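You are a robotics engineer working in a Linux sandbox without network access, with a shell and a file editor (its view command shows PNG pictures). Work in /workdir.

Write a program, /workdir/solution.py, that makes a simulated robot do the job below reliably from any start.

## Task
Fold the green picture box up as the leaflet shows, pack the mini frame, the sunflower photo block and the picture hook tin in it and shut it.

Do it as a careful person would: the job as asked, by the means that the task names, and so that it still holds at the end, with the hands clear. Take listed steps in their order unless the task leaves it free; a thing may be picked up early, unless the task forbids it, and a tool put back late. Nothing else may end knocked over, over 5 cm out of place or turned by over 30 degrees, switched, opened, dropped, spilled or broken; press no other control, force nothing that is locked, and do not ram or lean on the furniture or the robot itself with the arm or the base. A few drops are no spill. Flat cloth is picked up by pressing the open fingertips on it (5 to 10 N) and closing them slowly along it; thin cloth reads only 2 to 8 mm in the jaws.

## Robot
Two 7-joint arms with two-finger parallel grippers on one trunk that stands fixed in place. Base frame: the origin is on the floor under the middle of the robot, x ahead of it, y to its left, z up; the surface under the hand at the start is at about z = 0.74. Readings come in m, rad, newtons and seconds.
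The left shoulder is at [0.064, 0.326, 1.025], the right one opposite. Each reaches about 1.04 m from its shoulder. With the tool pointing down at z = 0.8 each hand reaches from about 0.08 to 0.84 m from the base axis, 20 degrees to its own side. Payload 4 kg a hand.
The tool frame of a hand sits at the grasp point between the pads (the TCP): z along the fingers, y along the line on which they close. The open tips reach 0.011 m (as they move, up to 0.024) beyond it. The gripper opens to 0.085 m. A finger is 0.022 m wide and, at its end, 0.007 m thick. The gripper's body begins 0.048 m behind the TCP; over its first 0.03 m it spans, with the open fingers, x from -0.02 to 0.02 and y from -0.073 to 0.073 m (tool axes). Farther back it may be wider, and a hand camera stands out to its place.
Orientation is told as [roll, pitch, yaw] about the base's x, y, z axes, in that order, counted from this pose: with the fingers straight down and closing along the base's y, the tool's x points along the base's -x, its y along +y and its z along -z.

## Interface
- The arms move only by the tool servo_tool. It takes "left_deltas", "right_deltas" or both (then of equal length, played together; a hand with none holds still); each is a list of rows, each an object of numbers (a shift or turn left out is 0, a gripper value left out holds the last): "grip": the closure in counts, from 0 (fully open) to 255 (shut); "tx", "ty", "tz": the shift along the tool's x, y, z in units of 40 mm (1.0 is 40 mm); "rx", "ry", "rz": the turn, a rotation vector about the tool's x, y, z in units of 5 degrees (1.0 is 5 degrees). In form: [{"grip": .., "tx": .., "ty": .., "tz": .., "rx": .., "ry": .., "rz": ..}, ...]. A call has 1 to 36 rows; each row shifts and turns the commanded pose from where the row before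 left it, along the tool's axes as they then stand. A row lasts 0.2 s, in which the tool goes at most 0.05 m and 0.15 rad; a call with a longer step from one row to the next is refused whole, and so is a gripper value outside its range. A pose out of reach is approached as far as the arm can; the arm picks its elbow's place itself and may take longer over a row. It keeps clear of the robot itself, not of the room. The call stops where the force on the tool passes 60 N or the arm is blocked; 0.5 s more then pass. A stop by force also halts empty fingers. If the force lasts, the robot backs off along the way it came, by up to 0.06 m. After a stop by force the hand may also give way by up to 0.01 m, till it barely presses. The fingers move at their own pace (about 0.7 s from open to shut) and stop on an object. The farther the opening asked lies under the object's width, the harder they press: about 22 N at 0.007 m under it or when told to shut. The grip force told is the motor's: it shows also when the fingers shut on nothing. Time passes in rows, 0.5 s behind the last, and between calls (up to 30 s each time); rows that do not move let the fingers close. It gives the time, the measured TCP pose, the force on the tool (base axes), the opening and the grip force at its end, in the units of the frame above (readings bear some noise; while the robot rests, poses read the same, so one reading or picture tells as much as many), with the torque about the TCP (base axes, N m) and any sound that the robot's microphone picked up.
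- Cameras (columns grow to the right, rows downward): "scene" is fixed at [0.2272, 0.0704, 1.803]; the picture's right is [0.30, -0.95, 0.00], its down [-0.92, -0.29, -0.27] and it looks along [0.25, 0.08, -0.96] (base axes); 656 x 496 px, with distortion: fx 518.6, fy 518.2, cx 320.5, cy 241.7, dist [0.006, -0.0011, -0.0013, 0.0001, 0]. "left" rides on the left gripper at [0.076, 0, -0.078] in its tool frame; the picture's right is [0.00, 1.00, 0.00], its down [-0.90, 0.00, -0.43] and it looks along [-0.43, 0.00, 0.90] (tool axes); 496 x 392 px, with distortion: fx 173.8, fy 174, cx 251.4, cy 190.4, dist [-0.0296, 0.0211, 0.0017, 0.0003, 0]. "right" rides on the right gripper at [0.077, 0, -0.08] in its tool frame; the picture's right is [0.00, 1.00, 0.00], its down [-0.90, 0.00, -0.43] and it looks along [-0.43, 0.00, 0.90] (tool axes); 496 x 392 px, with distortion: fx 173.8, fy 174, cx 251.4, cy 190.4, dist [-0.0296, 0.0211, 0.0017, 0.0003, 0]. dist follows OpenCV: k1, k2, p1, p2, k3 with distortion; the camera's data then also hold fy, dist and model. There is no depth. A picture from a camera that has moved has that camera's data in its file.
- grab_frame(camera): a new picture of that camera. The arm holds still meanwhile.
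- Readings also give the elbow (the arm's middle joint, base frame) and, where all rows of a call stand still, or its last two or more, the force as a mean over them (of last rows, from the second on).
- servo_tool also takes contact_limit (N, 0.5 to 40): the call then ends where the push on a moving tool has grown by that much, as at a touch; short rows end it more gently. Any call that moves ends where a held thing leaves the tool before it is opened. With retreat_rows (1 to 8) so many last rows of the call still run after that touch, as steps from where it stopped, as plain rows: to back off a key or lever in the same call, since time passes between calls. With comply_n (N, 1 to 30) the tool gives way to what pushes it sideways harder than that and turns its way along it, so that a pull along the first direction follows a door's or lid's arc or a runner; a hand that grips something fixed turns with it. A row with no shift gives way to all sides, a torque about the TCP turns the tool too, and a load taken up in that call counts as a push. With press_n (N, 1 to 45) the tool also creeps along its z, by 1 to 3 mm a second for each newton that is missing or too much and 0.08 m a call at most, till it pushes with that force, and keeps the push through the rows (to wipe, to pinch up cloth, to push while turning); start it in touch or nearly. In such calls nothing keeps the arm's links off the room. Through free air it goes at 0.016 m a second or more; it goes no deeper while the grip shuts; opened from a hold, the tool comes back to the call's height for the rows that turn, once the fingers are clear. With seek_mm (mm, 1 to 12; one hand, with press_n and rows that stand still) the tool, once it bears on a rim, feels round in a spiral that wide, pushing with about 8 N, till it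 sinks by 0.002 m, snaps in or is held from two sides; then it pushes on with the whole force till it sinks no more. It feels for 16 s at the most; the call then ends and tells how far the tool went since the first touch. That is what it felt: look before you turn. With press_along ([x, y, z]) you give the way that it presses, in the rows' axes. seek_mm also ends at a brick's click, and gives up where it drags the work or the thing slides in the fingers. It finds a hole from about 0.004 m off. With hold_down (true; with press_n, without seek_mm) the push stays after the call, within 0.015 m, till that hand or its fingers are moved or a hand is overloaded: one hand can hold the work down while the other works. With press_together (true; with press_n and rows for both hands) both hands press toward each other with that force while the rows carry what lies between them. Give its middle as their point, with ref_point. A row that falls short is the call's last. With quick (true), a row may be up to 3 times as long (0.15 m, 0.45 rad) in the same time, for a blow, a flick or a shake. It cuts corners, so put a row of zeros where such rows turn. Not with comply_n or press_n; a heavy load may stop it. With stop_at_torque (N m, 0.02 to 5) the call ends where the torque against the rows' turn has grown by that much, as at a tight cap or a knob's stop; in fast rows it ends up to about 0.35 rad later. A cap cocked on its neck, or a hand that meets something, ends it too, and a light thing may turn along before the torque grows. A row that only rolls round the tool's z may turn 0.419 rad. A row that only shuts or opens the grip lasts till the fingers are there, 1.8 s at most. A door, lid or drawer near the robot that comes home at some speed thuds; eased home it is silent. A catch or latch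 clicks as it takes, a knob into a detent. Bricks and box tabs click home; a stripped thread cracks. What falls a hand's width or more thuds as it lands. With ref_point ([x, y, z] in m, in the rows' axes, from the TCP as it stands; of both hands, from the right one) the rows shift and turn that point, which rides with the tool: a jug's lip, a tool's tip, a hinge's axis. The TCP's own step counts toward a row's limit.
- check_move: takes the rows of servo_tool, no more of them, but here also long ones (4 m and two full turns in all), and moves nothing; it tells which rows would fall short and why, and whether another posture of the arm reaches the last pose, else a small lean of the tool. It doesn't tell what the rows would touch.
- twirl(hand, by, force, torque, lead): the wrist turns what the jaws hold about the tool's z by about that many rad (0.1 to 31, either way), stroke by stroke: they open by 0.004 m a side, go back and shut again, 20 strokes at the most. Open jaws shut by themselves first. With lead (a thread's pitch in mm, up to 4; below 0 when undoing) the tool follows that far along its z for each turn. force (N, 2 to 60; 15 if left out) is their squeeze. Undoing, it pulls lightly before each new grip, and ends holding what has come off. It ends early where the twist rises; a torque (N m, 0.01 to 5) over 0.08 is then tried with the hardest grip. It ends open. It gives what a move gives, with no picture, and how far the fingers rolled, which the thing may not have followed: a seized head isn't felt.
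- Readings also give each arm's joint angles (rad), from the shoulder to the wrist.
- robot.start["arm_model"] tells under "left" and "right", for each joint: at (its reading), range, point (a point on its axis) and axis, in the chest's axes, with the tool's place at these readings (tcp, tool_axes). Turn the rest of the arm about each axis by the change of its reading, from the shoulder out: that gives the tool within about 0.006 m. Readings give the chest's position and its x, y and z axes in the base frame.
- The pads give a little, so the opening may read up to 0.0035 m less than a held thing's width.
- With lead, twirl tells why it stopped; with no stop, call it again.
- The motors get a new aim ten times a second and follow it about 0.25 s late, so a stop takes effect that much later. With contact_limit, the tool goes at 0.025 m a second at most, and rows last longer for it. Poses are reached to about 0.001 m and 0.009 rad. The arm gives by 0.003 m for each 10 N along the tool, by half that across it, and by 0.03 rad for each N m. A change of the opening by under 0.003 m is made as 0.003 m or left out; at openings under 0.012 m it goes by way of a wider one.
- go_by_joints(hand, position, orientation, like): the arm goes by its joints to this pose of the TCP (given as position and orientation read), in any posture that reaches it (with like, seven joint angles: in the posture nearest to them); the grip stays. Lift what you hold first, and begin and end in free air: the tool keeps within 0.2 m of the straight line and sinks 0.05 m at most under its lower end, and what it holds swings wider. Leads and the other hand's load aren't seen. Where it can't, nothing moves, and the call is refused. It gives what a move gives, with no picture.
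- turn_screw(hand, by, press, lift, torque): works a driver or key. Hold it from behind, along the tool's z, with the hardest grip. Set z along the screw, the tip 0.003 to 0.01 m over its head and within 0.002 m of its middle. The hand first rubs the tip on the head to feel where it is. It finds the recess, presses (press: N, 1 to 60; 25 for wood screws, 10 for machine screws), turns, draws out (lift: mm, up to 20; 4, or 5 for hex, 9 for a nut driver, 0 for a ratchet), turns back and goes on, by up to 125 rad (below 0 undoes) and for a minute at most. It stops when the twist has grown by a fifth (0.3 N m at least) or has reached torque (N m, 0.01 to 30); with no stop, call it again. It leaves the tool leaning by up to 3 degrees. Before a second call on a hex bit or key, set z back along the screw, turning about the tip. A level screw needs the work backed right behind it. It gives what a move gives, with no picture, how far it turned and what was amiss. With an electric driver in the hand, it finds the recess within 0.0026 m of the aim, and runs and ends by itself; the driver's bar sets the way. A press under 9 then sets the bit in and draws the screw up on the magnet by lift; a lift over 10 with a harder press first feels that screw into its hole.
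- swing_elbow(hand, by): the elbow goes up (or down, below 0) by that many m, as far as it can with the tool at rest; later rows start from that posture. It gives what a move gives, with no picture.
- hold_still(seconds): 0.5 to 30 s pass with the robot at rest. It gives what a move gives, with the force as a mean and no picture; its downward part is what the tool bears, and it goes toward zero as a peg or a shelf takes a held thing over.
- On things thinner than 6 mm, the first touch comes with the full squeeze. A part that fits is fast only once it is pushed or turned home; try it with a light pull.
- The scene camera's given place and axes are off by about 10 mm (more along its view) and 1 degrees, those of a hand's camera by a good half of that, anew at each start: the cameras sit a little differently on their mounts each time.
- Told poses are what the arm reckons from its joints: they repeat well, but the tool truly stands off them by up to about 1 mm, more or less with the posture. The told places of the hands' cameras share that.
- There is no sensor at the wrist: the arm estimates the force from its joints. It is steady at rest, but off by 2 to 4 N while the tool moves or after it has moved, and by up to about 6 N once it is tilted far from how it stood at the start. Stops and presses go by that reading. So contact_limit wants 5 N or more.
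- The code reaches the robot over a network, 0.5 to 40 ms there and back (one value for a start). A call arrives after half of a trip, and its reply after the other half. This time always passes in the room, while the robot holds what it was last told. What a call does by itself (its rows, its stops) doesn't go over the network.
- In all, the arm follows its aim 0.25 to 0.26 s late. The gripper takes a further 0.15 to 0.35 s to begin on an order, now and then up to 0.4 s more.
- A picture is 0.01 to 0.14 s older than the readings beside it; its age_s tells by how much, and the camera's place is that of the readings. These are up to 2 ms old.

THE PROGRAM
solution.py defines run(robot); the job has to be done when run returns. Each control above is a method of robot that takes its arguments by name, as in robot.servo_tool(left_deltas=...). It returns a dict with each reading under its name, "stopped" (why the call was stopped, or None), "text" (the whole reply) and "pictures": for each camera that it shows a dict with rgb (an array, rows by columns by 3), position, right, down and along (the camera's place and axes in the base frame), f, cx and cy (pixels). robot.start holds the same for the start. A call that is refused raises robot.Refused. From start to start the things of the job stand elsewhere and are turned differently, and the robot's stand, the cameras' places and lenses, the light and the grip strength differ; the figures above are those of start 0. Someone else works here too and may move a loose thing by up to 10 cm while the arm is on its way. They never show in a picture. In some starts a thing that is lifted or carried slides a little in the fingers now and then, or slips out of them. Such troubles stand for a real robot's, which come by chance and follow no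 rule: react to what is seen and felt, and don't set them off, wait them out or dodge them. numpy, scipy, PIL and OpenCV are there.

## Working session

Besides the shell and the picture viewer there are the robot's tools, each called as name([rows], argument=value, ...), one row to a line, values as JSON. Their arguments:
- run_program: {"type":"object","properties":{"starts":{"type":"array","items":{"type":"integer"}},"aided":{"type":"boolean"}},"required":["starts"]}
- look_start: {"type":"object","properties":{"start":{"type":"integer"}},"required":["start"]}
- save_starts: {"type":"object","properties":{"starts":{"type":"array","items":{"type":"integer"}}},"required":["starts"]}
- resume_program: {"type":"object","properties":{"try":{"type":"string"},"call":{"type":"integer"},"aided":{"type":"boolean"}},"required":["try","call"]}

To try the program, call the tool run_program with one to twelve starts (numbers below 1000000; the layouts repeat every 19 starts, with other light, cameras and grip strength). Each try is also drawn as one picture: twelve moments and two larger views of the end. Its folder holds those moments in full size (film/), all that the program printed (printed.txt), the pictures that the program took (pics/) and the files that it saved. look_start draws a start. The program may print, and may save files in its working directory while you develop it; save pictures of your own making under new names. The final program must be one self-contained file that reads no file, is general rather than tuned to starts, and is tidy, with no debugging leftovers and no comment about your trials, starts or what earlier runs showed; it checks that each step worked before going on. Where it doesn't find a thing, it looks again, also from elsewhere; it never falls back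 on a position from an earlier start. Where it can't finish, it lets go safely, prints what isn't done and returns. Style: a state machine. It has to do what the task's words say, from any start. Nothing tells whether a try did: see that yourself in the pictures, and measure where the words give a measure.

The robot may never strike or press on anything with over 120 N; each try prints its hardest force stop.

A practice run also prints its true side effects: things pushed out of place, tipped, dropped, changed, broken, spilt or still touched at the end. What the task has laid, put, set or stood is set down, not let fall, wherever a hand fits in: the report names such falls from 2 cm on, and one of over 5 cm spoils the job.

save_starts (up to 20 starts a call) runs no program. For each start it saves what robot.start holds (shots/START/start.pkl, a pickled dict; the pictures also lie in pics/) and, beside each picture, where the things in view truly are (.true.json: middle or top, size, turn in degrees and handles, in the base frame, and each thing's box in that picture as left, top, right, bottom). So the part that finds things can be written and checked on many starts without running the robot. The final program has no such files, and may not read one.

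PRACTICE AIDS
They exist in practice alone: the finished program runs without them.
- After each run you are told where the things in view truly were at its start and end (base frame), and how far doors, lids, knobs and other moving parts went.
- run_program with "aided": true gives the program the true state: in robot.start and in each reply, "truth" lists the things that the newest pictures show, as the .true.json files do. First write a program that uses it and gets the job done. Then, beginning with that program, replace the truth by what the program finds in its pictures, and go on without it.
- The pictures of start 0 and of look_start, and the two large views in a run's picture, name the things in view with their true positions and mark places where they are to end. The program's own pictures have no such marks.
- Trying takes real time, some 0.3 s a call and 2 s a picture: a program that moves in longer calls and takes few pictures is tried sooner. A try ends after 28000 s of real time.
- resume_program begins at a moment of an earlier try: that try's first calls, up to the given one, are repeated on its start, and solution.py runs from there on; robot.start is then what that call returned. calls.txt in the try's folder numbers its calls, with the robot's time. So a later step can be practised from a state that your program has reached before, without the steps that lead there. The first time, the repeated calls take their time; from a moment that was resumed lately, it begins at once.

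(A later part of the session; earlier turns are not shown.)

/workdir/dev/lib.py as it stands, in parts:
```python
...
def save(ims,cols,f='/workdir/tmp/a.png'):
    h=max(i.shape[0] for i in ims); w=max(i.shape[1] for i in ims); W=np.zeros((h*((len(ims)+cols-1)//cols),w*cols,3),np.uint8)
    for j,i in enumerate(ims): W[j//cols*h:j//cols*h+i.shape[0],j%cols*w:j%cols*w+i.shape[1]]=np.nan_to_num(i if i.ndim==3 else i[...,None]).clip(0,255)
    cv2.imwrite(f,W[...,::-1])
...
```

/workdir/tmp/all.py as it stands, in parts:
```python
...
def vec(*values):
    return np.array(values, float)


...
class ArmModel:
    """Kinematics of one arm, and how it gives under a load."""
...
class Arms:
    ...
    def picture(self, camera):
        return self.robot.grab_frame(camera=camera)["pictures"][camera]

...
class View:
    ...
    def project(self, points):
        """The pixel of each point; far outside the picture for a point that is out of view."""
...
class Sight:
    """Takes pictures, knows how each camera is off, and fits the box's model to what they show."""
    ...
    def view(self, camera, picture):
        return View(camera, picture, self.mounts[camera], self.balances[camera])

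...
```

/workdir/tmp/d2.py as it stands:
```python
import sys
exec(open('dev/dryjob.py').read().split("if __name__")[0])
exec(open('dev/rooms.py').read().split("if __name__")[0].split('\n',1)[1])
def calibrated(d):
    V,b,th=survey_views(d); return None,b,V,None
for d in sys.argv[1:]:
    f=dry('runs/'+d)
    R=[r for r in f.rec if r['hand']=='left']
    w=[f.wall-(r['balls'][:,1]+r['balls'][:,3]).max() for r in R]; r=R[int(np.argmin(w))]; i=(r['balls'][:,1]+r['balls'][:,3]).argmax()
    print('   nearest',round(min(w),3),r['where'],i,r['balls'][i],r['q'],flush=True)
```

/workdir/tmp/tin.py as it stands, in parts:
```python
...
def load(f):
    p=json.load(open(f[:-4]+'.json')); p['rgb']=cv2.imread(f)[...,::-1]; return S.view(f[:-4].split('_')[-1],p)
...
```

```bash
cd /workdir && python3 - <<'E'
import glob,re
for f in sorted(glob.glob('runs/05[78]*/trace.txt')+glob.glob('runs/069*/trace.txt')):
    st=''
    for l in open(f):
        if l.startswith('=='): st=' '.join(l.split()[1:4:2])
        if ' LOC ' in l:
            bad=[m.group(0) for m in re.finditer(r'(\w+)=(-?\d+)/(-?\d+)',l) if abs(int(m.group(2))-int(m.group(3)))>9]
            e=re.search(r'err (\S+)',l); 
            if e and max(map(abs,eval(e.group(1))))>3.5: bad.append(e.group(0))
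            if bad and '069_start46' not in f: print(f[5:-10],st,l.split()[0],bad)
E
n=$(grep -n "== PLACE_BOX" runs/069_start43/trace.txt | head -1 | cut -d: -f1); sed -n "$n,\$p" runs/069_start43/trace.txt | cut -c1-260; sed -n 330,360p src/50_hands.py
```

```text
057_start21 FLAP 0 234 ['fl=36/55']
057_start21 FLAP 1 256 ['lid=30/40', 'fl=70/57']
057_start26 INNER_WALL 0 161 ['iw=84/99']
057_start26 PUT_IN 0 253 ['err 2.4,-3.9,-0.2']
057_start27 INNER_WALL 0 158 ['iw=84/98']
058_start19 INNER_WALL 0 151 ['wt=84/94']
058_start19 FAR_WING 0 228 ['Fw=98/170']
058_start25 FLAP 0 248 ['fl=38/55']
058_start35 INNER_WALL 0 160 ['wt=84/94']
058_start37 INNER_WALL 1 150 ['wt=6/56', 'iw=110/56', 'err -4.4,-0.6,-1.0']
058_start37 INNER_WALL 1 179 ['wt=84/94']
069_start41 INNER_WALL 0 154 ['wt=84/94']
069_start43 INNER_WALL 0 164 ['wt=82/92']
069_start45 INNER_WALL 0 159 ['wt=82/94']
069_start48 INNER_WALL 0 162 ['wt=84/95']
069_start50 INNER_WALL 0 161 ['wt=84/95']
== PLACE_BOX try 0 after call 382
383 942s stand_by:951  |r 2.1,-187.1,131.0 F-1,-0,-0 g85.3
386 LOC 0.5692,0.1962,9.2 err 0.4,1.1,0.1
387 945s drag:1085  |r 1.4,-94.5,28.2 F-1,-1,-1 g40.5
388 947s drag:1086 box=0.569,0.198,0.742,9,0  |r 0.7,-97.6,26.4 F-0,1,-0 g9.5
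389 949s drag:1089 box=0.581,0.184,0.741,6,0  |r 1.3,-98.3,26.1 F-1,1,-2 g9.5
390 952s drag:1091 wt=89 |r 0.8,-99.0,27.3 F-2,-0,-0 g30.5
391 954s stand_by:951  |r 2.0,-191.4,131.3 F-0,-1,-0 g85.3
== SHUT try 0 after call 391
394 LOC 0.5806,0.1844,5.7 err -0.3,0.5,0.0
395 960s shut_lid:1210  |r 0.3,-127.6,24.7 F0,2,-2 g85.3
396 960s shut_lid:1211 box=0.581,0.186,0.741,6,0  |r -0.2,-113.4,24.1 F-2,0,-1 g85.3
397 965s shut_lid:1212  |l -0.4,340.2,270.6 F0,-1,-1 g20.0
398 968s shut_lid:1214  |l 0.3,187.4,30.3 F1,-1,2 g20.0
   >> the left forearm leant on something, up to 37 N  
   >> stopped in row 15 (left hand): the arm was blocked; the commanded pose is now the measured one [-0.569, 1.0, -0.087, 1.457, -0.686, 1.15, 0.855] 
!! stopped in row 15 (left hand): the arm was blocked; the commanded pose is now the measured one
399 970s let_go:1447  |l 0.3,189.0,32.0 F1,-1,2 g44.7
400 972s let_go:1448 bw=41 lid=38 |l 0.2,189.5,142.6 F1,-1,0 g44.7
401 973s let_go:1447  |r -0.7,-112.8,24.5 F1,0,-2 g85.3
402 974s let_go:1448  |r -0.2,-113.5,134.3 F0,2,-1 g85.3
== PLACE_BOX try 1 after call 402
403 978s stand_by:951  |r -0.7,-191.2,130.4 F-3,-0,0 g85.3
406 LOC 0.5805,0.1871,5.6 err -0.4,1.2,-0.2
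407 982s drag:1085  |r -0.7,-96.7,26.1 F-2,1,-2 g40.5
408 984s drag:1086 box=0.581,0.187,0.741,6,0  |r -0.4,-97.6,24.5 F-3,-0,-6 g9.5
409 986s drag:1089 box=0.605,0.142,0.742,15,0 bw=40 |r 0.1,-97.9,24.9 F-4,-2,-3 g9.5
410 987s drag:1091 box=0.605,0.142,0.741,15,0 wt=87 |r -0.0,-97.8,25.7 F-1,-1,-4 g30.5
411 989s stand_by:951  |r -0.4,-189.7,130.4 F-1,0,-0 g85.3
== SHUT try 1 after call 411
412 pic scene iw=92
414 LOC 0.6042,0.1434,14.2 err -0.4,1.5,-0.7
415 995s shut_lid:1210  |r -0.9,-128.2,22.8 F1,-1,-2 g85.3
416 996s shut_lid:1211 box=0.604,0.143,0.741,14,0  |r 0.8,-112.4,23.5 F-0,2,-1 g85.3
417 999s shut_lid:1212  |l 0.1,342.2,268.7 F-1,-0,-1 g20.0
418 1003s shut_lid:1214  |l -0.2,174.6,26.8 F1,-2,2 g20.0
419 1004s shut_lid:1215  |l -0.1,174.5,27.0 F0,-2,1 g20.0
   >> left hand out of reach, approached as far as the arm can: row 1 [-0.525, 0.963, -0.086, 1.686, -0.944, 0.988, 0.963] 
420 1006s shut_lid:1216 box=0.605,0.142,0.741,14,0 bw=62 lid=44 |l -0.3,149.9,46.6 F1,-2,-0 g84.8
421 1009s shut_lid:1217 bw=85 lid=50 |l 0.1,86.8,74.5 F-0,-5,2 g85.3
422 1013s shut_lid:1219 box=0.605,0.143,0.741,14,0 bw=90 lid=68 |l -0.6,67.3,58.3 F1,-1,0 g85.3
423 1015s shut_lid:1220  |r 0.2,-126.3,60.8 F0,-0,-2 g85.3
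424 1017s shut_lid:1221 bw=87 fl=88 |r -0.3,-97.8,59.0 F-2,5,2 g84.8
425 1019s shut_lid:1222 box=0.606,0.142,0.741,14,0 bw=89 lid=80 fl=106 |l 0.1,64.8,52.3 F1,-3,-8 g86.0
426 1021s shut_lid:1223 box=0.605,0.142,0.741,14,0 lid=83 fl=94 |r -0.1,-113.0,26.0 F1,1,-1 g85.3
427 1022s shut_lid:1224 bw=90 lid=89 fl=91 |l -0.1,62.1,43.3 F-1,-3,-1 g86.0
428 1031s shut_lid:1225 
429 1032s shut_lid:1226 box=0.604,0.143,0.741,14,0 bw=90 lid=90 fl=90 |l 0.5,71.0,160.7 F1,-1,1 g84.8
430 1034s shut_lid:1227 NB=90 |r -0.0,-161.5,146.6 F-2,-0,0 g85.3
433 LOC 0.6035,0.1442,14.5 err -0.2,1.3,0.1
434 1036s shut:1771  |l 0.5,71.4,241.2 F0,0,1 g84.8
435 1038s shut:1771  |r -0.2,-161.9,226.4 F-1,1,-2 g85.3
        arms.go(LEFT, push(0.03, 0.02, 60), push(0.015, 0.03, 68), push(0.006, 0.036, 68), push(0, 0.036, 66),
                step=0.006)
        roll(60, 50, 42, 35)
        arms.go(RIGHT, stop(-0.04, 0.03), stop(-0.04, 0.045, 8), stop(-0.015, 0.062, 8))
        arms.go(RIGHT, stop(0.016, 0.062, 8), step=0.005)
        roll(30, 25, 21)
        arms.go(RIGHT, stop(-0.012, 0.062, 8), stop(-0.012, 0.03, 20), stop(-0.0025, 0.03, 20))
        roll(18, 16, 14)
        arms.wait(self.SETTING_TIME)
        arms.go(LEFT, push(0.01, 0.04, 14), push(0.01, 0.15, 14))
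        arms.go(RIGHT, stop(-0.05, 0.03, 20), stop(-0.05, 0.15, 20))
```

```bash
cd /workdir && export OMP_NUM_THREADS=1 OPENBLAS_NUM_THREADS=1; grep -h ">>" runs/05[78]*/trace.txt runs/069*/trace.txt | sed 's/[-0-9.]\+/N/g; s/\[.*//' | cut -c1-140 | sort | uniq -c | sort -rn; grep -B1 "leant" runs/05[5-8]*/trace.txt runs/069*/trace.txt | cut -c1-150; cat > tmp/q7.py <<'E'
exec(open('dev/lib.py').read())
for d in sorted(glob.glob('runs/069*')+glob.glob('runs/061*')):
    S=pickle.load(open(d+'/states.pkl','rb')); r=[s[2]['room']['wall'] for s in S if s[2]['room']]
    k=int(d.split('start')[1])%19
    st=pickle.load(open(f'shots/{k}/start.pkl','rb')); M=ArmModel(st['arm_model']['left'],np.array(st['chest position']))
    print(d,k,'wall',round(r[0],3),round(r[-1],3),'shoulder',M.points[1].round(3))
    for n,rep,_,a,w in pickle.load(open(d+'/log.pkl','rb')):
        if w.startswith('shut_lid') and 'left_deltas' in a:
            q=np.array(rep['left_joint angles']); turn,shift=np.eye(3),np.zeros(3); pts=[]
            for p,step in zip(M.points,Rotation.from_rotvec(M.joint_axes*(q-M.zero)[:,None]).as_matrix()):
                pts.append(turn@p+shift); shift=shift+turn@(p-step@p); turn=turn@step
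            if max(p[1] for p in pts)>r[0]-.11: print('  ',n,'leant' in rep['text'],*[np.round(p*1000).astype(int) for p in pts[3:]])
E
python3 tmp/q7.py
```

```text
     68    >> left hand out of reach, approached as far as the arm can: row N 
     50    >> stopped in row N (right hand): the held thing left the tool; the commanded pose is now the measured one  
     23    >> stopped in row N (left hand): the held thing left the tool; the commanded pose is now the measured one 
     22    >> heard: click, click  
      4    >> right hand out of reach, approached as far as the arm can: row N (row N: joint N, N at its end (N is at the shoulder); short by N m an
      1    >> the left forearm leant on something, up to N N  
      1    >> stopped in row N (left hand): the arm was blocked; the commanded pose is now the measured one 
      1    >> right hand out of reach, approached as far as the arm can: row N (row N: joint N, N, N at its end (N is at the shoulder); short by N m
      1    >> right hand out of reach, approached as far as the arm can: row N (row N: joint N at its end (N is at the shoulder); short by N m and N
runs/069_start43/trace.txt-398 968s shut_lid:1214  |l 0.3,187.4,30.3 F1,-1,2 g20.0
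runs/069_start43/trace.txt:   >> the left forearm leant on something, up to 37 N  
runs/061_start108 13 wall 0.896 0.619 shoulder [0.06 0.34 1.02]
runs/069_start38 0 wall 0.692 0.692 shoulder [0.06 0.33 1.02]
   387 False [ 313  564 1267] [ 415  581 1085] [465 593 993] [484 471 880]
runs/069_start41 3 wall 0.596 0.596 shoulder [0.06 0.34 1.02]
runs/069_start42 4 wall 0.744 0.744 shoulder [0.06 0.34 1.02]
runs/069_start43 5 wall 0.704 0.653 shoulder [0.06 0.34 1.02]
   398 True [ 355  525 1253] [ 479  575 1092] [ 540  604 1011] [551 488 890]
runs/069_start45 7 wall 0.704 0.704 shoulder [0.06 0.33 1.02]
runs/069_start46 8 wall 0.688 0.688 shoulder [0.06 0.34 1.02]
runs/069_start48 10 wall 0.592 0.592 shoulder [0.06 0.34 1.02]
   390 False [ 380  491 1245] [ 504  498 1077] [566 505 991] [545 382 880]
   393 False [ 392  508 1211] [ 501  475 1037] [556 461 947] [532 310 878]
runs/069_start50 12 wall 0.692 0.692 shoulder [0.06 0.34 1.02]
```

View /workdir/runs/069_start43/film.png

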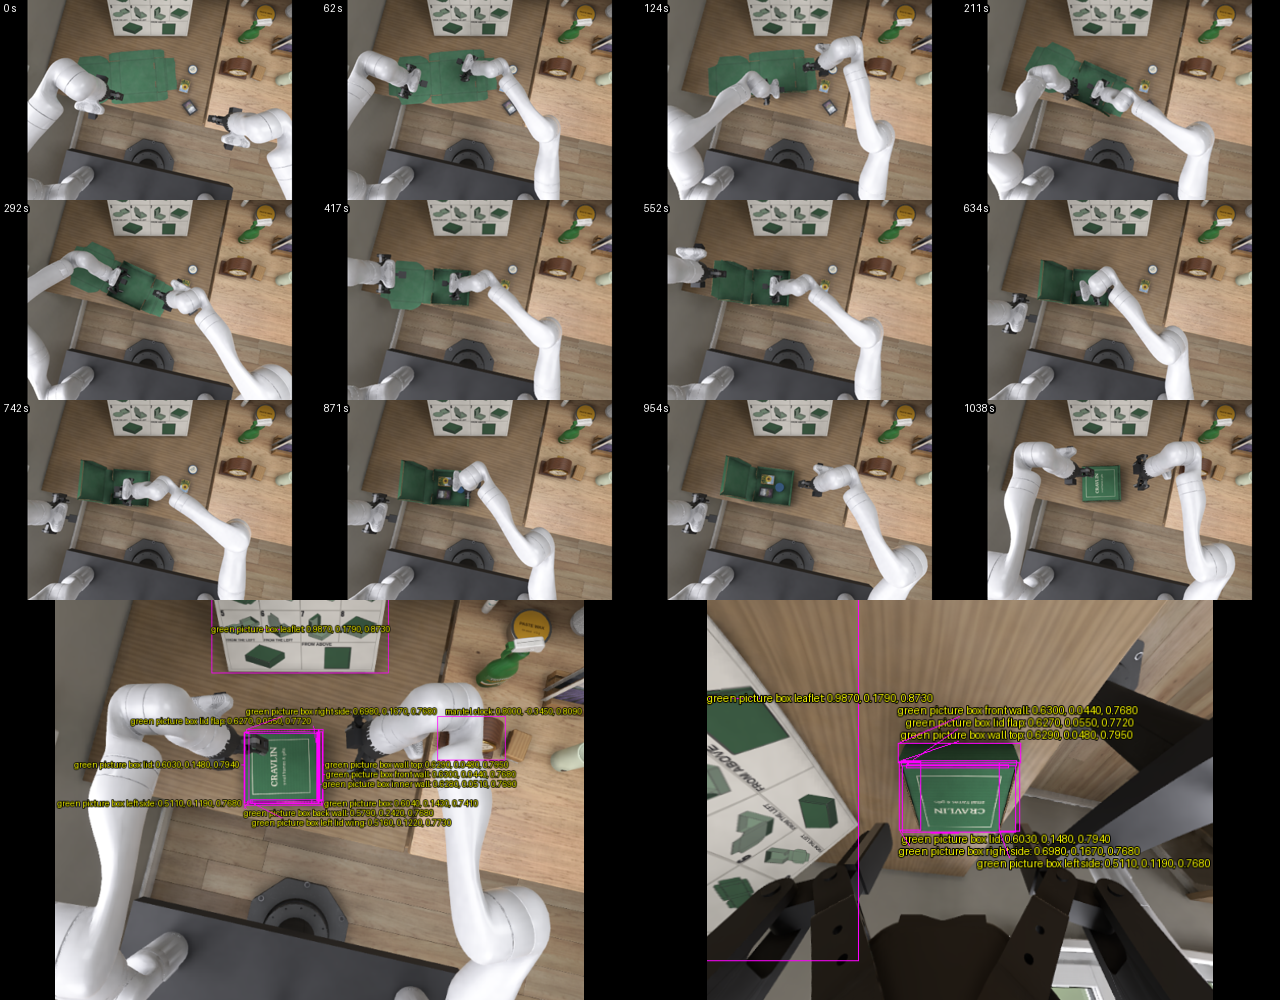

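```bash
cd /workdir && export OMP_NUM_THREADS=1 OPENBLAS_NUM_THREADS=1; cat > tmp/q1.py <<'E'
exec(open('dev/lib.py').read())
P=pickle.load(open('runs/069_start43/pics.pkl','rb'))
S=Sight(None); s=pickle.load(open('runs/069_start43/states.pkl','rb'))[-1][2]; S.mounts=s['mounts']
sel=[];
for i,p in enumerate(P):
    v=S.view(p[1],p[3]); u=v.project(vec(.45,.68,.98))
    if 0<u[0]<v.rgb.shape[1] and 0<u[1]<v.rgb.shape[0] and all(np.linalg.norm(v.eye.origin-w.eye.origin)>.03 for j,w in sel): sel.append((i,v)); print(i,p[1],v.eye.origin,u)
save([v.picture['rgb'] for i,v in sel[:6]],3)
E
python3 tmp/q1.py
```

```text
1 left [0.39 0.3  1.15] [213.83 332.13]
52 left [0.54 0.31 1.14] [282.33 344.47]
75 right [ 0.57 -0.05  0.88] [249.85 314.44]
76 right [ 0.57 -0.05  0.82] [249.25 307.34]
130 right [ 0.66 -0.12  0.95] [250.74 371.25]
```

View /workdir/tmp/a.png

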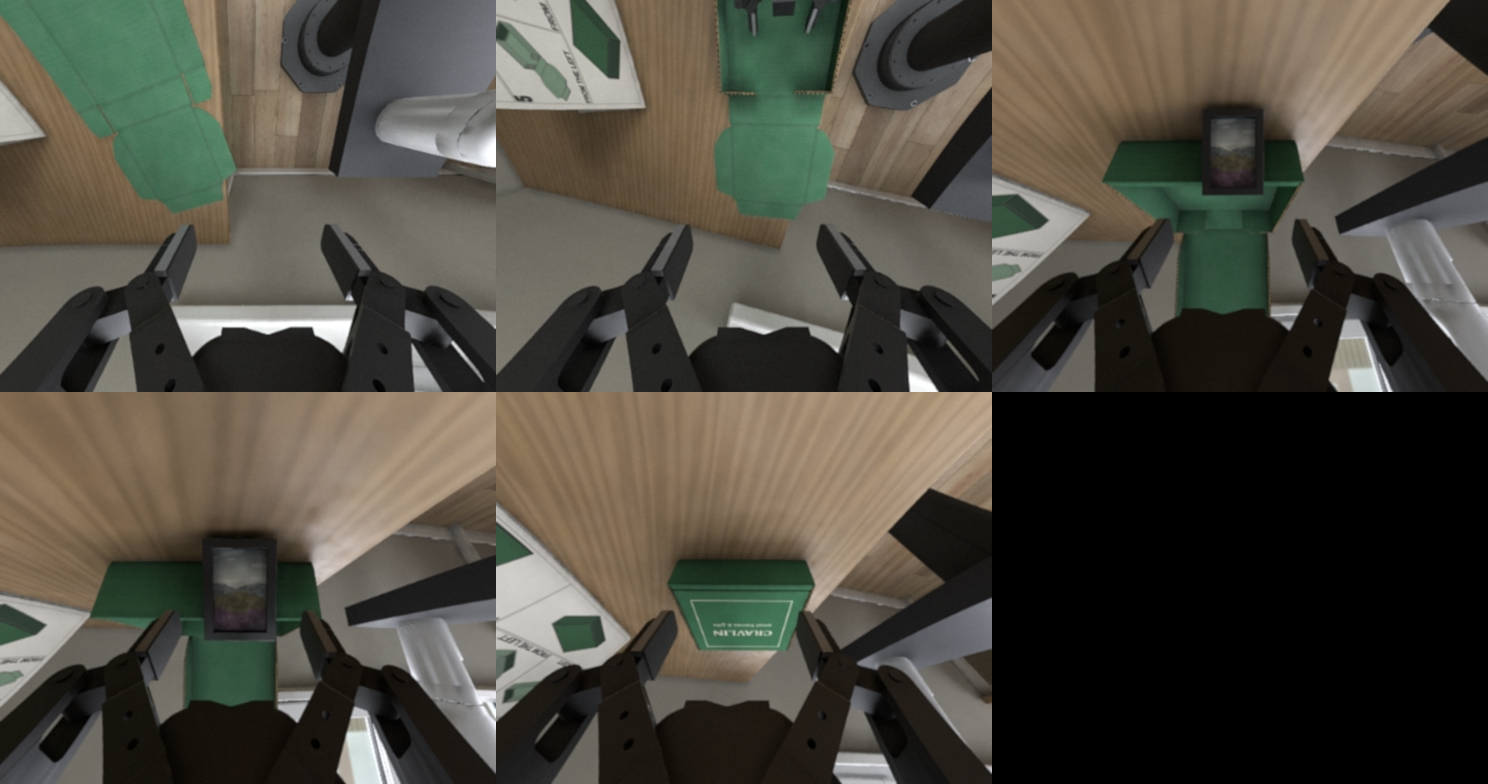

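```bash
cd /workdir && export OMP_NUM_THREADS=1 OPENBLAS_NUM_THREADS=1; cat > tmp/q1.py <<'E'
exec(open('dev/lib.py').read())
P=pickle.load(open('runs/069_start43/pics.pkl','rb'))
S=Sight(None); s=pickle.load(open('runs/069_start43/states.pkl','rb'))[-1][2]; S.mounts=s['mounts']
def ray(i,u,y):
    v=S.view(P[i][1],P[i][3]); r=least_squares(lambda p:v.project(vec(p[0],y,p[1]))-u,[.45,.95]); return r.x.round(3)
np.set_printoptions(precision=3)
for y in (.6,.62,.64,.66,.68,.7): print(y,ray(1,(270,305),y),ray(52,(733-496,302),y),ray(75,(1300-992,306),y),ray(76,(300,689-392),y),ray(130,(860-496,755-392),y))
E
python3 tmp/q1.py; cat dev/dryjob.py; cat tmp/all.sh
```

```text
0.6 [0.35  0.979] [0.544 0.978] [0.265 0.951] [0.285 0.938] [0.065 0.956]
0.62 [0.347 0.967] [0.544 0.966] [0.256 0.953] [0.276 0.941] [0.049 0.956]
0.64 [0.345 0.955] [0.544 0.954] [0.247 0.955] [0.268 0.945] [0.032 0.956]
0.66 [0.343 0.943] [0.544 0.943] [0.237 0.957] [0.259 0.949] [0.015 0.956]
0.68 [0.34  0.931] [0.545 0.931] [0.228 0.959] [0.25  0.952] [-0.001  0.957]
0.7 [0.338 0.92 ] [0.545 0.919] [0.218 0.961] [0.241 0.956] [-0.018  0.957]
# plays the whole Job on the fake robot; vision replaced by the expected outcome
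exec(open('dev/lib.py').read()); sys.path.insert(0,'dev'); from fake import Fake
lid_is_shut=lambda *a:True
REST={'pry_side':('%s side',20),'fold_side':('%s side',85),'squeeze_wing':('%s wing',92)}
def dry(d):
    S,b,V,P=calibrated(d); T={}
    for f in glob.glob(f"shots/{int(d.split('start')[1])%19}/pics/*.true.json"): T.update({t['name']:t for t in json.load(open(f))['things']})
    th={n:Frame((*T[n]['centre'][:2],.74),rot_z(T[n]['yaw'])) for n in THINGS}
    f=Fake(pickle.load(open(f"shots/{int(d.split('start')[1])%19}/start.pkl",'rb'))); f.lines=False; j=Job(f); places=[]
    def survey():
        for h in (RIGHT,LEFT): j.park(h)
        j.hands.box=b; j.room=Room(V[:9],b,th); f.wall=j.room.wall
        above = TABLE.child((min(b.origin[0] - 0.03, 0.53), b.origin[1], 0), np.eye(3))
        for hand, y, z, lean, az in ((LEFT, 0, 0.18, -15, 90), (LEFT, 0.08, 0.1, 0, 0), (LEFT, 0.18, 0.2, 0, -90),(RIGHT, -0.14, 0.2, 5, -90), (RIGHT, -0.1, 0.1, 15, 0), (RIGHT, -0.12, 0.18, 15, 90)):
            j.arms.travel(hand, above.aim((0, y, z), rot_x(lean) @ down(az), OPEN), 0.1)
        return State.NEAR_SIDE
    def locate(*c):
        p=j.hands.box; k=f'({p.origin[0]:.3f},{p.origin[1]:.3f},{p.yaw:.0f})'
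        if k not in places: places.append(k)
        for n in c:
            if 'side' in n and sys._getframe(1).f_code.co_name!='hold': j.folds[n]=85
        return []
    j.survey=survey; j.locate=locate; j.expect=lambda *a:0; j.expect_held=lambda:0; j.holds_thing=lambda:0; j.sight.look=lambda *a:[]; j.find_things=lambda v,n,k:list(n); j.arms.clicked=True
    pi=j.put_in
    def put_in(): j.room.things[j.grasp.name]=j.hands.box; return pi()
    j.put_in=put_in; g=j.arms.gap; j.arms.gap=lambda h: max(g(h),.009) if h==RIGHT else g(h)
    j.run(); bad={}
    for r in f.rec:
        m=r['margin'].min(); k=f"{r['where']}.{r['hand'][0]}."; B=r['balls']; w=f.wall-(B[:,1]+B[:,3]).max()
        for c,kk,v in ((m<.1,f"j{r['margin'].argmin()+1}",m),(r['reach']>.728,'far',.735-r['reach']),(r['arms']<-.004,'arms',r['arms']),(w<.025,'wall',w),(r['err']>.004,'err',-r['err'])):
            if c: bad[k+kk]=min(bad.get(k+kk,9),v)
    print(d[5:],f'{j.room.edge:.2f} {f.wall:.2f}',*places,f'{f.t:.0f}s',' '.join(f'{k}={v:.3f}' for k,v in bad.items()),flush=True)
    return f
if __name__=='__main__':
    for d in sorted(sum((glob.glob(f'runs/{a}*') for a in sys.argv[1:]),[])): dry(d)
export OMP_NUM_THREADS=1 OPENBLAS_NUM_THREADS=1
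python3 tmp/d2.py 058_start19 057_start20 056_start2 058_start21 056_start3 056_start4 057_start24 058_start25 057_start26 057_start27 > tmp/o1.txt &
python3 tmp/d2.py 057_start28 058_start29 057_start30 058_start31 060_start108 058_start33 056_start15 058_start35 056_start17 058_start37 > tmp/o2.txt; wait
cat tmp/o1.txt tmp/o2.txt | grep -v "folded, packed" | paste - - | sed 's/roll_front<inner_wall.r.//; s/\s\+/ /g; s/\] \[.*/]/'
```

```bash
cd /workdir && wc -l src/* && cat src/60_job.py
```

```text
  385 src/10_base.py
   94 src/20_box.py
  233 src/30_sight.py
  107 src/32_things.py
   68 src/35_room.py
  341 src/50_hands.py
  134 src/55_plan.py
  414 src/60_job.py
   96 src/90_dev.py
 1872 total


# ---------------------------------------------------------------- the job

class State(Enum):
    SURVEY = "find the flat box"
    NEAR_SIDE = "fold the near side up"
    PLACE_BLANK = "slide the box within reach of both hands"
    FAR_SIDE = "fold the far side up"
    BACK_EARS = "fold the back ears in"
    FRONT_EARS = "fold the front ears in"
    FRONT_WALL = "fold the front wall up"
    INNER_WALL = "roll the inner wall over and lock its tabs"
    PLACE_TRAY = "make room for the lid"
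    NEAR_WING = "raise the back wall and fold the near wing in"
    FAR_WING = "fold the far wing in"
    FLAP = "fold the flap in"
    CHOOSE = "find the things to pack"
    PICK = "pick them up"
    PUT_IN = "lay them in the box"
    PLACE_BOX = "make room for shutting the box"
    SHUT = "shut the lid"
    DONE = "done"


class Job:
    """The state machine. Each state's method checks its own result and names the next state."""

    TRIES = 6
    ROLL = "front wall", "wall top", "inner wall"
    TABLE_MIDDLE = TABLE.child((0.55, 0.15, 0), np.eye(3))
    VIEWPOINTS = ((LEFT, 0, 0.18, -15, 90), (LEFT, 0.08, 0.1, 0, 0), (LEFT, 0.18, 0.2, 0, -90),
                  (RIGHT, -0.14, 0.2, 5, -90), (RIGHT, -0.1, 0.1, 15, 0), (RIGHT, -0.12, 0.18, 15, 90))

    def __init__(self, robot):
        self.robot = robot
        self.arms = Arms(robot)
        self.sight = Sight(self.arms)
        self.hands = Hands(self.arms)
        self.folds = dict.fromkeys(PANELS, 0)
        self.room = None
        self.grasp = None
        self.packed, self.fallen = set(), set()
        self.attempt = 0

    def run(self):
        state, visits = State.SURVEY, Counter()
        while state is not State.DONE:
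            self.attempt = visits[state, len(self.packed)]
            visits[state, len(self.packed)] += 1
            if self.attempt == self.TRIES:
                return self.give_up(state)
            try:
                state = getattr(self, state.name.lower())()
            except (StepFailed, self.robot.Refused) as trouble:
                print(f"Could not {state.value}: {trouble}")
                state = self.recover(state, str(trouble))
        print("The box is folded, packed and shut.")

    def recover(self, state, trouble):
        """Lets go and names the state to go on with. A blocked left arm needs more room at the wall."""
        position, axes = self.arms.pose(LEFT)
        self.let_go()
        if state is State.SHUT and re.search(r"left hand.*blocked", trouble):
            self.room.wall = min(self.room.wall - 0.02, (position - WRIST * axes[:, 2])[1] + 0.05)
            return State.PLACE_BOX
        return State.CHOOSE if state in (State.PICK, State.PUT_IN) else state

    def give_up(self, state):
        states = list(State)
        print("Not done: " + "; ".join(step.value for step in states[states.index(state):-1]) + ".")
        print("Not packed: " + (", ".join(name for name in THINGS if name not in self.packed) or "nothing") + ".")

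    def let_go(self):
        """Opens both hands and lifts them off the work, the one that holds the box down last."""
        for hand in sorted(HANDS, key=lambda hand: hand == self.hands.holder):
            try:
                if hand == self.hands.holder:
                    self.hands.release()
                    continue
                if hand == RIGHT and self.holds_thing():
                    aim = self.arms.aims[hand]
                    drop = vec(0, 0, self.arms.spot(hand)[2] - TABLE_Z)
                    self.arms.go(hand, aim._replace(position=aim.position - drop), contact_limit=8)
                self.arms.grip(hand, min(self.arms.gap(hand) + 0.025, OPEN))
                self.arms.rise(hand, np.clip(TABLE_Z + 0.3 - self.arms.spot(hand)[2], 0, 0.11))
            except (StepFailed, self.robot.Refused) as trouble:
                print(f"The {hand} hand did not come free: {trouble}")

    # ---- looking

    def locate(self, *creases):
        """Finds the box anew, and the angles of these creases. A tuple of creases shares one angle."""
        groups = [crease if isinstance(crease, tuple) else (crease,) for crease in creases]
        sagging = ("back wall",) if 10 < self.folds["back wall"] < 80 else ()
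        sure = [name for name in PANELS if name not in carried_by(sum(groups, sagging))]
        views = self.sight.look(*CAMERAS)
        box, shown = search_box(views, self.hands.box, self.folds, 0.13, 24)
        if shown < 0.1:
            raise StepFailed("the box is not to be seen")
        box = self.hands.box = self.sight.fit(views, box, self.folds, sure)
        self.folds = measure_folds(views, box, self.folds, groups)
        return views

    def look_from(self, point, axes):
        """The right hand's view from that place over the box."""
        self.arms.travel(RIGHT, self.hands.box.aim(point, axes, OPEN), 0.08)
        return self.sight.look(RIGHT)

    def look_inside(self, aside=0):
        return self.look_from((aside, -0.05, 0.1), rot_x(20) @ down(90))

    def expect(self, name, least):
        if self.folds[name] < least:
            raise StepFailed(f"the {name} stands at {self.folds[name]} degrees only")

    def find_things(self, views, names, known):
        """Notes in known where the named things lie. Tells which of them the views show."""
        found = []
        for name in names:
            fell_near = self.hands.box if name in self.fallen else None
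            place = name in known and find_thing(views, THINGS[name], known[name].origin, 0.11, fell_near)
            place = place or find_thing(views, THINGS[name], TABLE.to_base((0.58, -0.02, 0)), 0.36, fell_near)
            if place:
                known[name] = place
                found.append(name)
        return found

    # ---- common moves

    def park(self, hand, shift=0):
        """Takes the hand high up to its own side, elbow up. Each shift gives another point of view."""
        x, y = (0.38, 0.38) if hand == LEFT else (0.42, -0.22)
        self.arms.go_by_joints(hand, TABLE.aim((x + 0.09 * (shift % 3), y - 0.1 * (shift % 2), 0.32), down(-90), OPEN))

    def hold(self, hand, x, y, force, *creases):
        """Holds the box down at that place of its floor, with the box located under the hold."""
        for _ in range(3):
            self.hands.release()
            meant = self.hands.box
            self.hands.hold(hand, x, y, vec(*force) * 0.95 ** self.attempt)
            self.locate(*creases)
            if np.linalg.norm(self.hands.box.origin - meant.origin) < 0.012:
                return
        raise StepFailed("the box does not stay in its place")

    def make_room(self, hand, work):
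        """Slides the box to where that work is best done."""
        views = self.locate()
        self.find_things(views[::2], THINGS.keys() - self.packed, self.room.things)
        box = self.hands.box
        place = plan_place(self.robot, self.room, box, self.folds, work)
        if np.linalg.norm(place.origin - box.origin) > 0.005 or abs(place.yaw - box.yaw) > 1:
            self.hands.drag(hand, place)

    # ---- the tray

    def survey(self):
        for hand in (RIGHT, LEFT):
            self.park(hand, self.attempt)
        views = self.sight.look(*CAMERAS)
        blank, shown = search_box(views, self.TABLE_MIDDLE, {}, 0.28, 60)
        if shown < 0.2:
            raise StepFailed("the box is not to be seen")
        above = TABLE.child((min(blank.origin[0] - 0.03, 0.53), blank.origin[1], 0), np.eye(3))
        for hand, y, z, lean, azimuth in self.VIEWPOINTS:
            self.arms.travel(hand, above.aim((0, y, z), rot_x(lean) @ down(azimuth), OPEN), 0.1)
            views += self.sight.look(hand)
        blank = self.hands.box = self.sight.fit(views, blank, {}, calibrate=True)
        self.locate()
        if np.linalg.norm(self.hands.box.origin - blank.origin) > 0.012:
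            raise StepFailed("the box was moved meanwhile")
        views, things = self.sight.balance(views, blank), {}
        self.find_things(views[:3:2], THINGS, things)
        self.room = Room(views, blank, things)
        return State.NEAR_SIDE

    def side(self, side):
        name = f"{SIDE_NAME[side]} side"
        self.hold(RIGHT, 0.04 if side < 0 else -0.018, -0.03, (5 * side, 0, -42), name)
        if self.folds[name] < 12:
            self.hands.pry_side(side, 14 + self.attempt)
        self.hands.fold_side(side)
        self.locate(name)
        self.expect(name, 74)

    def near_side(self):
        self.side(-1)
        return State.PLACE_BLANK

    def place_blank(self):
        self.hands.release()
        self.hands.stand_by(RIGHT)
        self.make_room(LEFT, tray_work)
        return State.FAR_SIDE

    def far_side(self):
        self.hands.stand_by(LEFT)
        self.side(1)
        return State.BACK_EARS

    def ears(self, hand, end, limit, least):
        for side in (1, -1):
            name = f"{SIDE_NAME[side]} {end} ear"
            for further in (0, 4, 8):
                if self.folds[name] < least:
                    self.hands.fold_ear(hand, side, limit + further)
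                    self.hands.stand_by(hand)
                    self.folds[name] = 88
                    self.locate(f"{SIDE_NAME[side]} side", name)
            self.expect(name, least - 8)

    def back_ears(self):
        if not self.hands.holder:
            self.hands.stand_by(LEFT)
            self.hold(RIGHT, 0, -0.03, (0, 0, -42))
        self.ears(LEFT, "back", 163, 84)
        return State.FRONT_EARS

    def hold_from_behind(self):
        if self.hands.holder != LEFT:
            self.hands.release()
            self.hands.stand_by(RIGHT)
            self.arms.raise_elbow(LEFT)
            self.hold(LEFT, 0, 0.05, (0, 0, -42), *self.ROLL)

    def front_ears(self):
        self.hold_from_behind()
        self.ears(RIGHT, "front", 154, 76)
        return State.FRONT_WALL

    def front_wall(self):
        self.hold_from_behind()
        self.hands.fold_front(6 + self.attempt)
        self.locate("front wall")
        self.expect("front wall", 28)
        return State.INNER_WALL

    def inner_wall(self):
        self.hold_from_behind()
        if self.folds["wall top"] + self.folds["inner wall"] < 60:
            self.hands.roll_front()
        self.hands.clamp_front()
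        if not 0.007 < self.arms.gap(RIGHT) < 0.013:
            raise StepFailed("the inner wall does not lie against the front wall")
        self.hands.release()
        self.hands.press_tabs_home()
        for hand in HANDS:
            self.hands.stand_by(hand)
        self.folds.update(dict.fromkeys(("near side", "far side", "near front ear", "far front ear"), 90))
        self.locate(self.ROLL)
        self.expect("front wall", 74)
        if not self.arms.clicked and self.attempt < 2:
            raise StepFailed("the tabs did not click")
        self.folds.update(dict.fromkeys(self.ROLL, 90))
        return State.PLACE_TRAY

    def place_tray(self):
        self.make_room(RIGHT, lid_work)
        return State.NEAR_WING

    # ---- the lid

    def lid_rest(self):
        return self.folds["back wall"], self.folds["back wall"] + self.folds["lid"]

    def hold_tray(self, name):
        if not self.hands.holder:
            self.arms.travel(LEFT, self.hands.over_lid(-90), 0.3)
            self.hold(RIGHT, 0, -0.01, (0, 0, -30), ("back wall", "lid"), "lid", name)

    def check_lid(self, name, angle):
        self.arms.travel(LEFT, self.hands.over_lid(90 if name == "flap" else -90), 0.3)
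        self.folds.update({"back wall": 34, "lid": 34, name: angle})
        self.locate(("back wall", "lid"), "lid", name)

    def wing(self, side):
        name = f"{SIDE_NAME[side]} wing"
        self.hold_tray(name)
        if self.folds[name] < 48:
            self.hands.take_wing(side, *self.lid_rest(), 7 + self.attempt)
            if side < 0:
                self.hands.raise_back_wall(side)
            self.hands.bend_wing(side)
        for gap in (0.013, 0.012, 0.009):
            if self.folds[name] < 87:
                self.hands.squeeze_wing(side, gap)
                self.check_lid(name, 92)
        self.expect(name, 80)

    def near_wing(self):
        self.wing(-1)
        return State.FAR_WING

    def far_wing(self):
        self.wing(1)
        return State.FLAP

    def flap(self):
        self.hold_tray("flap")
        self.hands.bend_flap(*self.lid_rest())
        self.check_lid("flap", 55)
        self.expect("flap", 30)
        self.hands.release()
        self.hands.stand_by(RIGHT)
        self.park(LEFT)
        return State.CHOOSE

    # ---- packing

    def choose(self):
        """Finds the things that are still to pack, and takes one that has fallen first."""
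        self.arms.rise(RIGHT, max(TABLE_Z + 0.2 - self.arms.spot(RIGHT)[2], 0))
        self.park(RIGHT, self.attempt)
        views, wanted = self.locate(), [name for name in THINGS if name not in self.packed]
        box, lost = self.hands.box, self.fallen - self.packed
        if lost:
            self.room.things = {name: place for name, place in self.room.things.items() if name not in lost}
            aside = 0.025 * wrap(self.attempt - 1, 3)
            views += self.look_from((aside, -0.16, 0.1), down(-90)) + self.look_inside(aside)
        found = self.find_things(views, wanted, self.room.things)
        for name in wanted:
            if name not in found and (not found or name in lost and self.attempt < 3):
                raise StepFailed(f"the {name} is not to be seen")
        grasps = [plan_grasp(self.arms.models[RIGHT], self.room, box, name) for name in found]
        self.grasp = min(grasps, key=lambda grasp: round(grasp.cost) - 3 * (grasp.name in lost))
        return State.PICK

    def lies_in_box(self, name):
        place = self.room.things[name]
        return place.axes[2, 2] > 0.9 and oblong_distance(self.hands.box, (SIDE_X, WALL_Y), place.origin) < -0.02

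    def hover(self, name, lift):
        """Brings the hand that high over the thing and finds it anew. Tells whether it has stayed."""
        meant = self.room.things[name]
        self.arms.go(RIGHT, grasp_aim(meant, self.grasp, lift, 0.03))
        if not self.find_things(self.sight.look(RIGHT), [name], self.room.things):
            raise StepFailed(f"the {name} is no longer there")
        place = self.room.things[name]
        alike = [place.axes @ rot_z(turn) for turn in range(0, 360, 1 if THINGS[name].round else 180)]
        turns = np.degrees(Rotation.from_matrix(meant.axes.T @ alike).magnitude())
        place.axes = alike[turns.argmin()]
        return np.linalg.norm(place.origin - meant.origin) < 0.01 and turns.min() < 10

    def pick(self):
        arms, name = self.arms, self.grasp.name
        for _ in range(4):
            self.grasp = plan_grasp(arms.models[RIGHT], self.room, self.hands.box, name)
            arms.travel(RIGHT, grasp_aim(self.room.things[name], self.grasp, 0.07, 0.03), 0.15)
            stayed, place = self.hover(name, 0.06), self.room.things[name]
            if stayed and self.hover(name, 0.02):
                break
        else:
            raise StepFailed(f"the {name} does not stay in its place")
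        if arms.go(RIGHT, *(grasp_aim(place, self.grasp, lift, 0.02) for lift in (0.02, 0)), contact_limit=10):
            raise StepFailed(f"a finger met something beside the {name}")
        arms.grip(RIGHT, self.grasp.width - SQUEEZE)
        self.expect_held()
        return State.PUT_IN

    def holds_thing(self):
        gap = self.arms.gap(RIGHT)
        return self.grasp and abs(gap - self.grasp.width) < 0.005 and gap > self.arms.aims[RIGHT].gap + 0.002

    def expect_held(self):
        if not self.holds_thing():
            self.fallen.add(self.grasp.name)
            raise StepFailed(f"the {self.grasp.name} is not in the jaws")

    def put_in(self):
        arms, grasp = self.arms, self.grasp

        def at(lift):
            return berth_aim(arms.models[RIGHT], self.hands.box, grasp, lift)

        arms.travel(RIGHT, at(0.068), 0.07 + TABLE.to_local(self.room.things[grasp.name].origin)[2])
        self.expect_held()
        self.locate()
        arms.go(RIGHT, at(0.068), at(0.02))
        self.expect_held()
        arms.go(RIGHT, at(-0.001), contact_limit=10)
        self.expect_held()
        arms.grip(RIGHT, min(grasp.width + 0.008, OPEN))
        self.room.things[grasp.name] = self.hands.box.child((*THINGS[grasp.name].berth, 0), np.eye(3))
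        laid = self.packed | {grasp.name}
        seen = self.find_things(self.look_inside(), laid, self.room.things)
        lying = set(filter(self.lies_in_box, seen))
        self.packed, self.fallen = lying, self.fallen | laid - lying
        if grasp.name not in self.packed:
            raise StepFailed(f"the {grasp.name} is not to be seen in the box")
        return State.PLACE_BOX if len(self.packed) == len(THINGS) else State.CHOOSE

    # ---- shutting

    def place_box(self):
        self.hands.stand_by(RIGHT)
        self.make_room(RIGHT, Hands.shut_lid)
        return State.SHUT

    def shut(self):
        self.locate()
        self.hands.shut_lid()
        ajar = dict(self.folds)
        self.folds.update(dict.fromkeys(carried_by(["back wall"]), 90))
        if not lid_is_shut(self.locate(), self.hands.box):
            self.folds = ajar
            raise StepFailed("the lid does not stay down")
        for hand in HANDS:
            self.arms.rise(hand, 0.08)
        return State.DONE


def run(robot):
    Job(robot).run()
```

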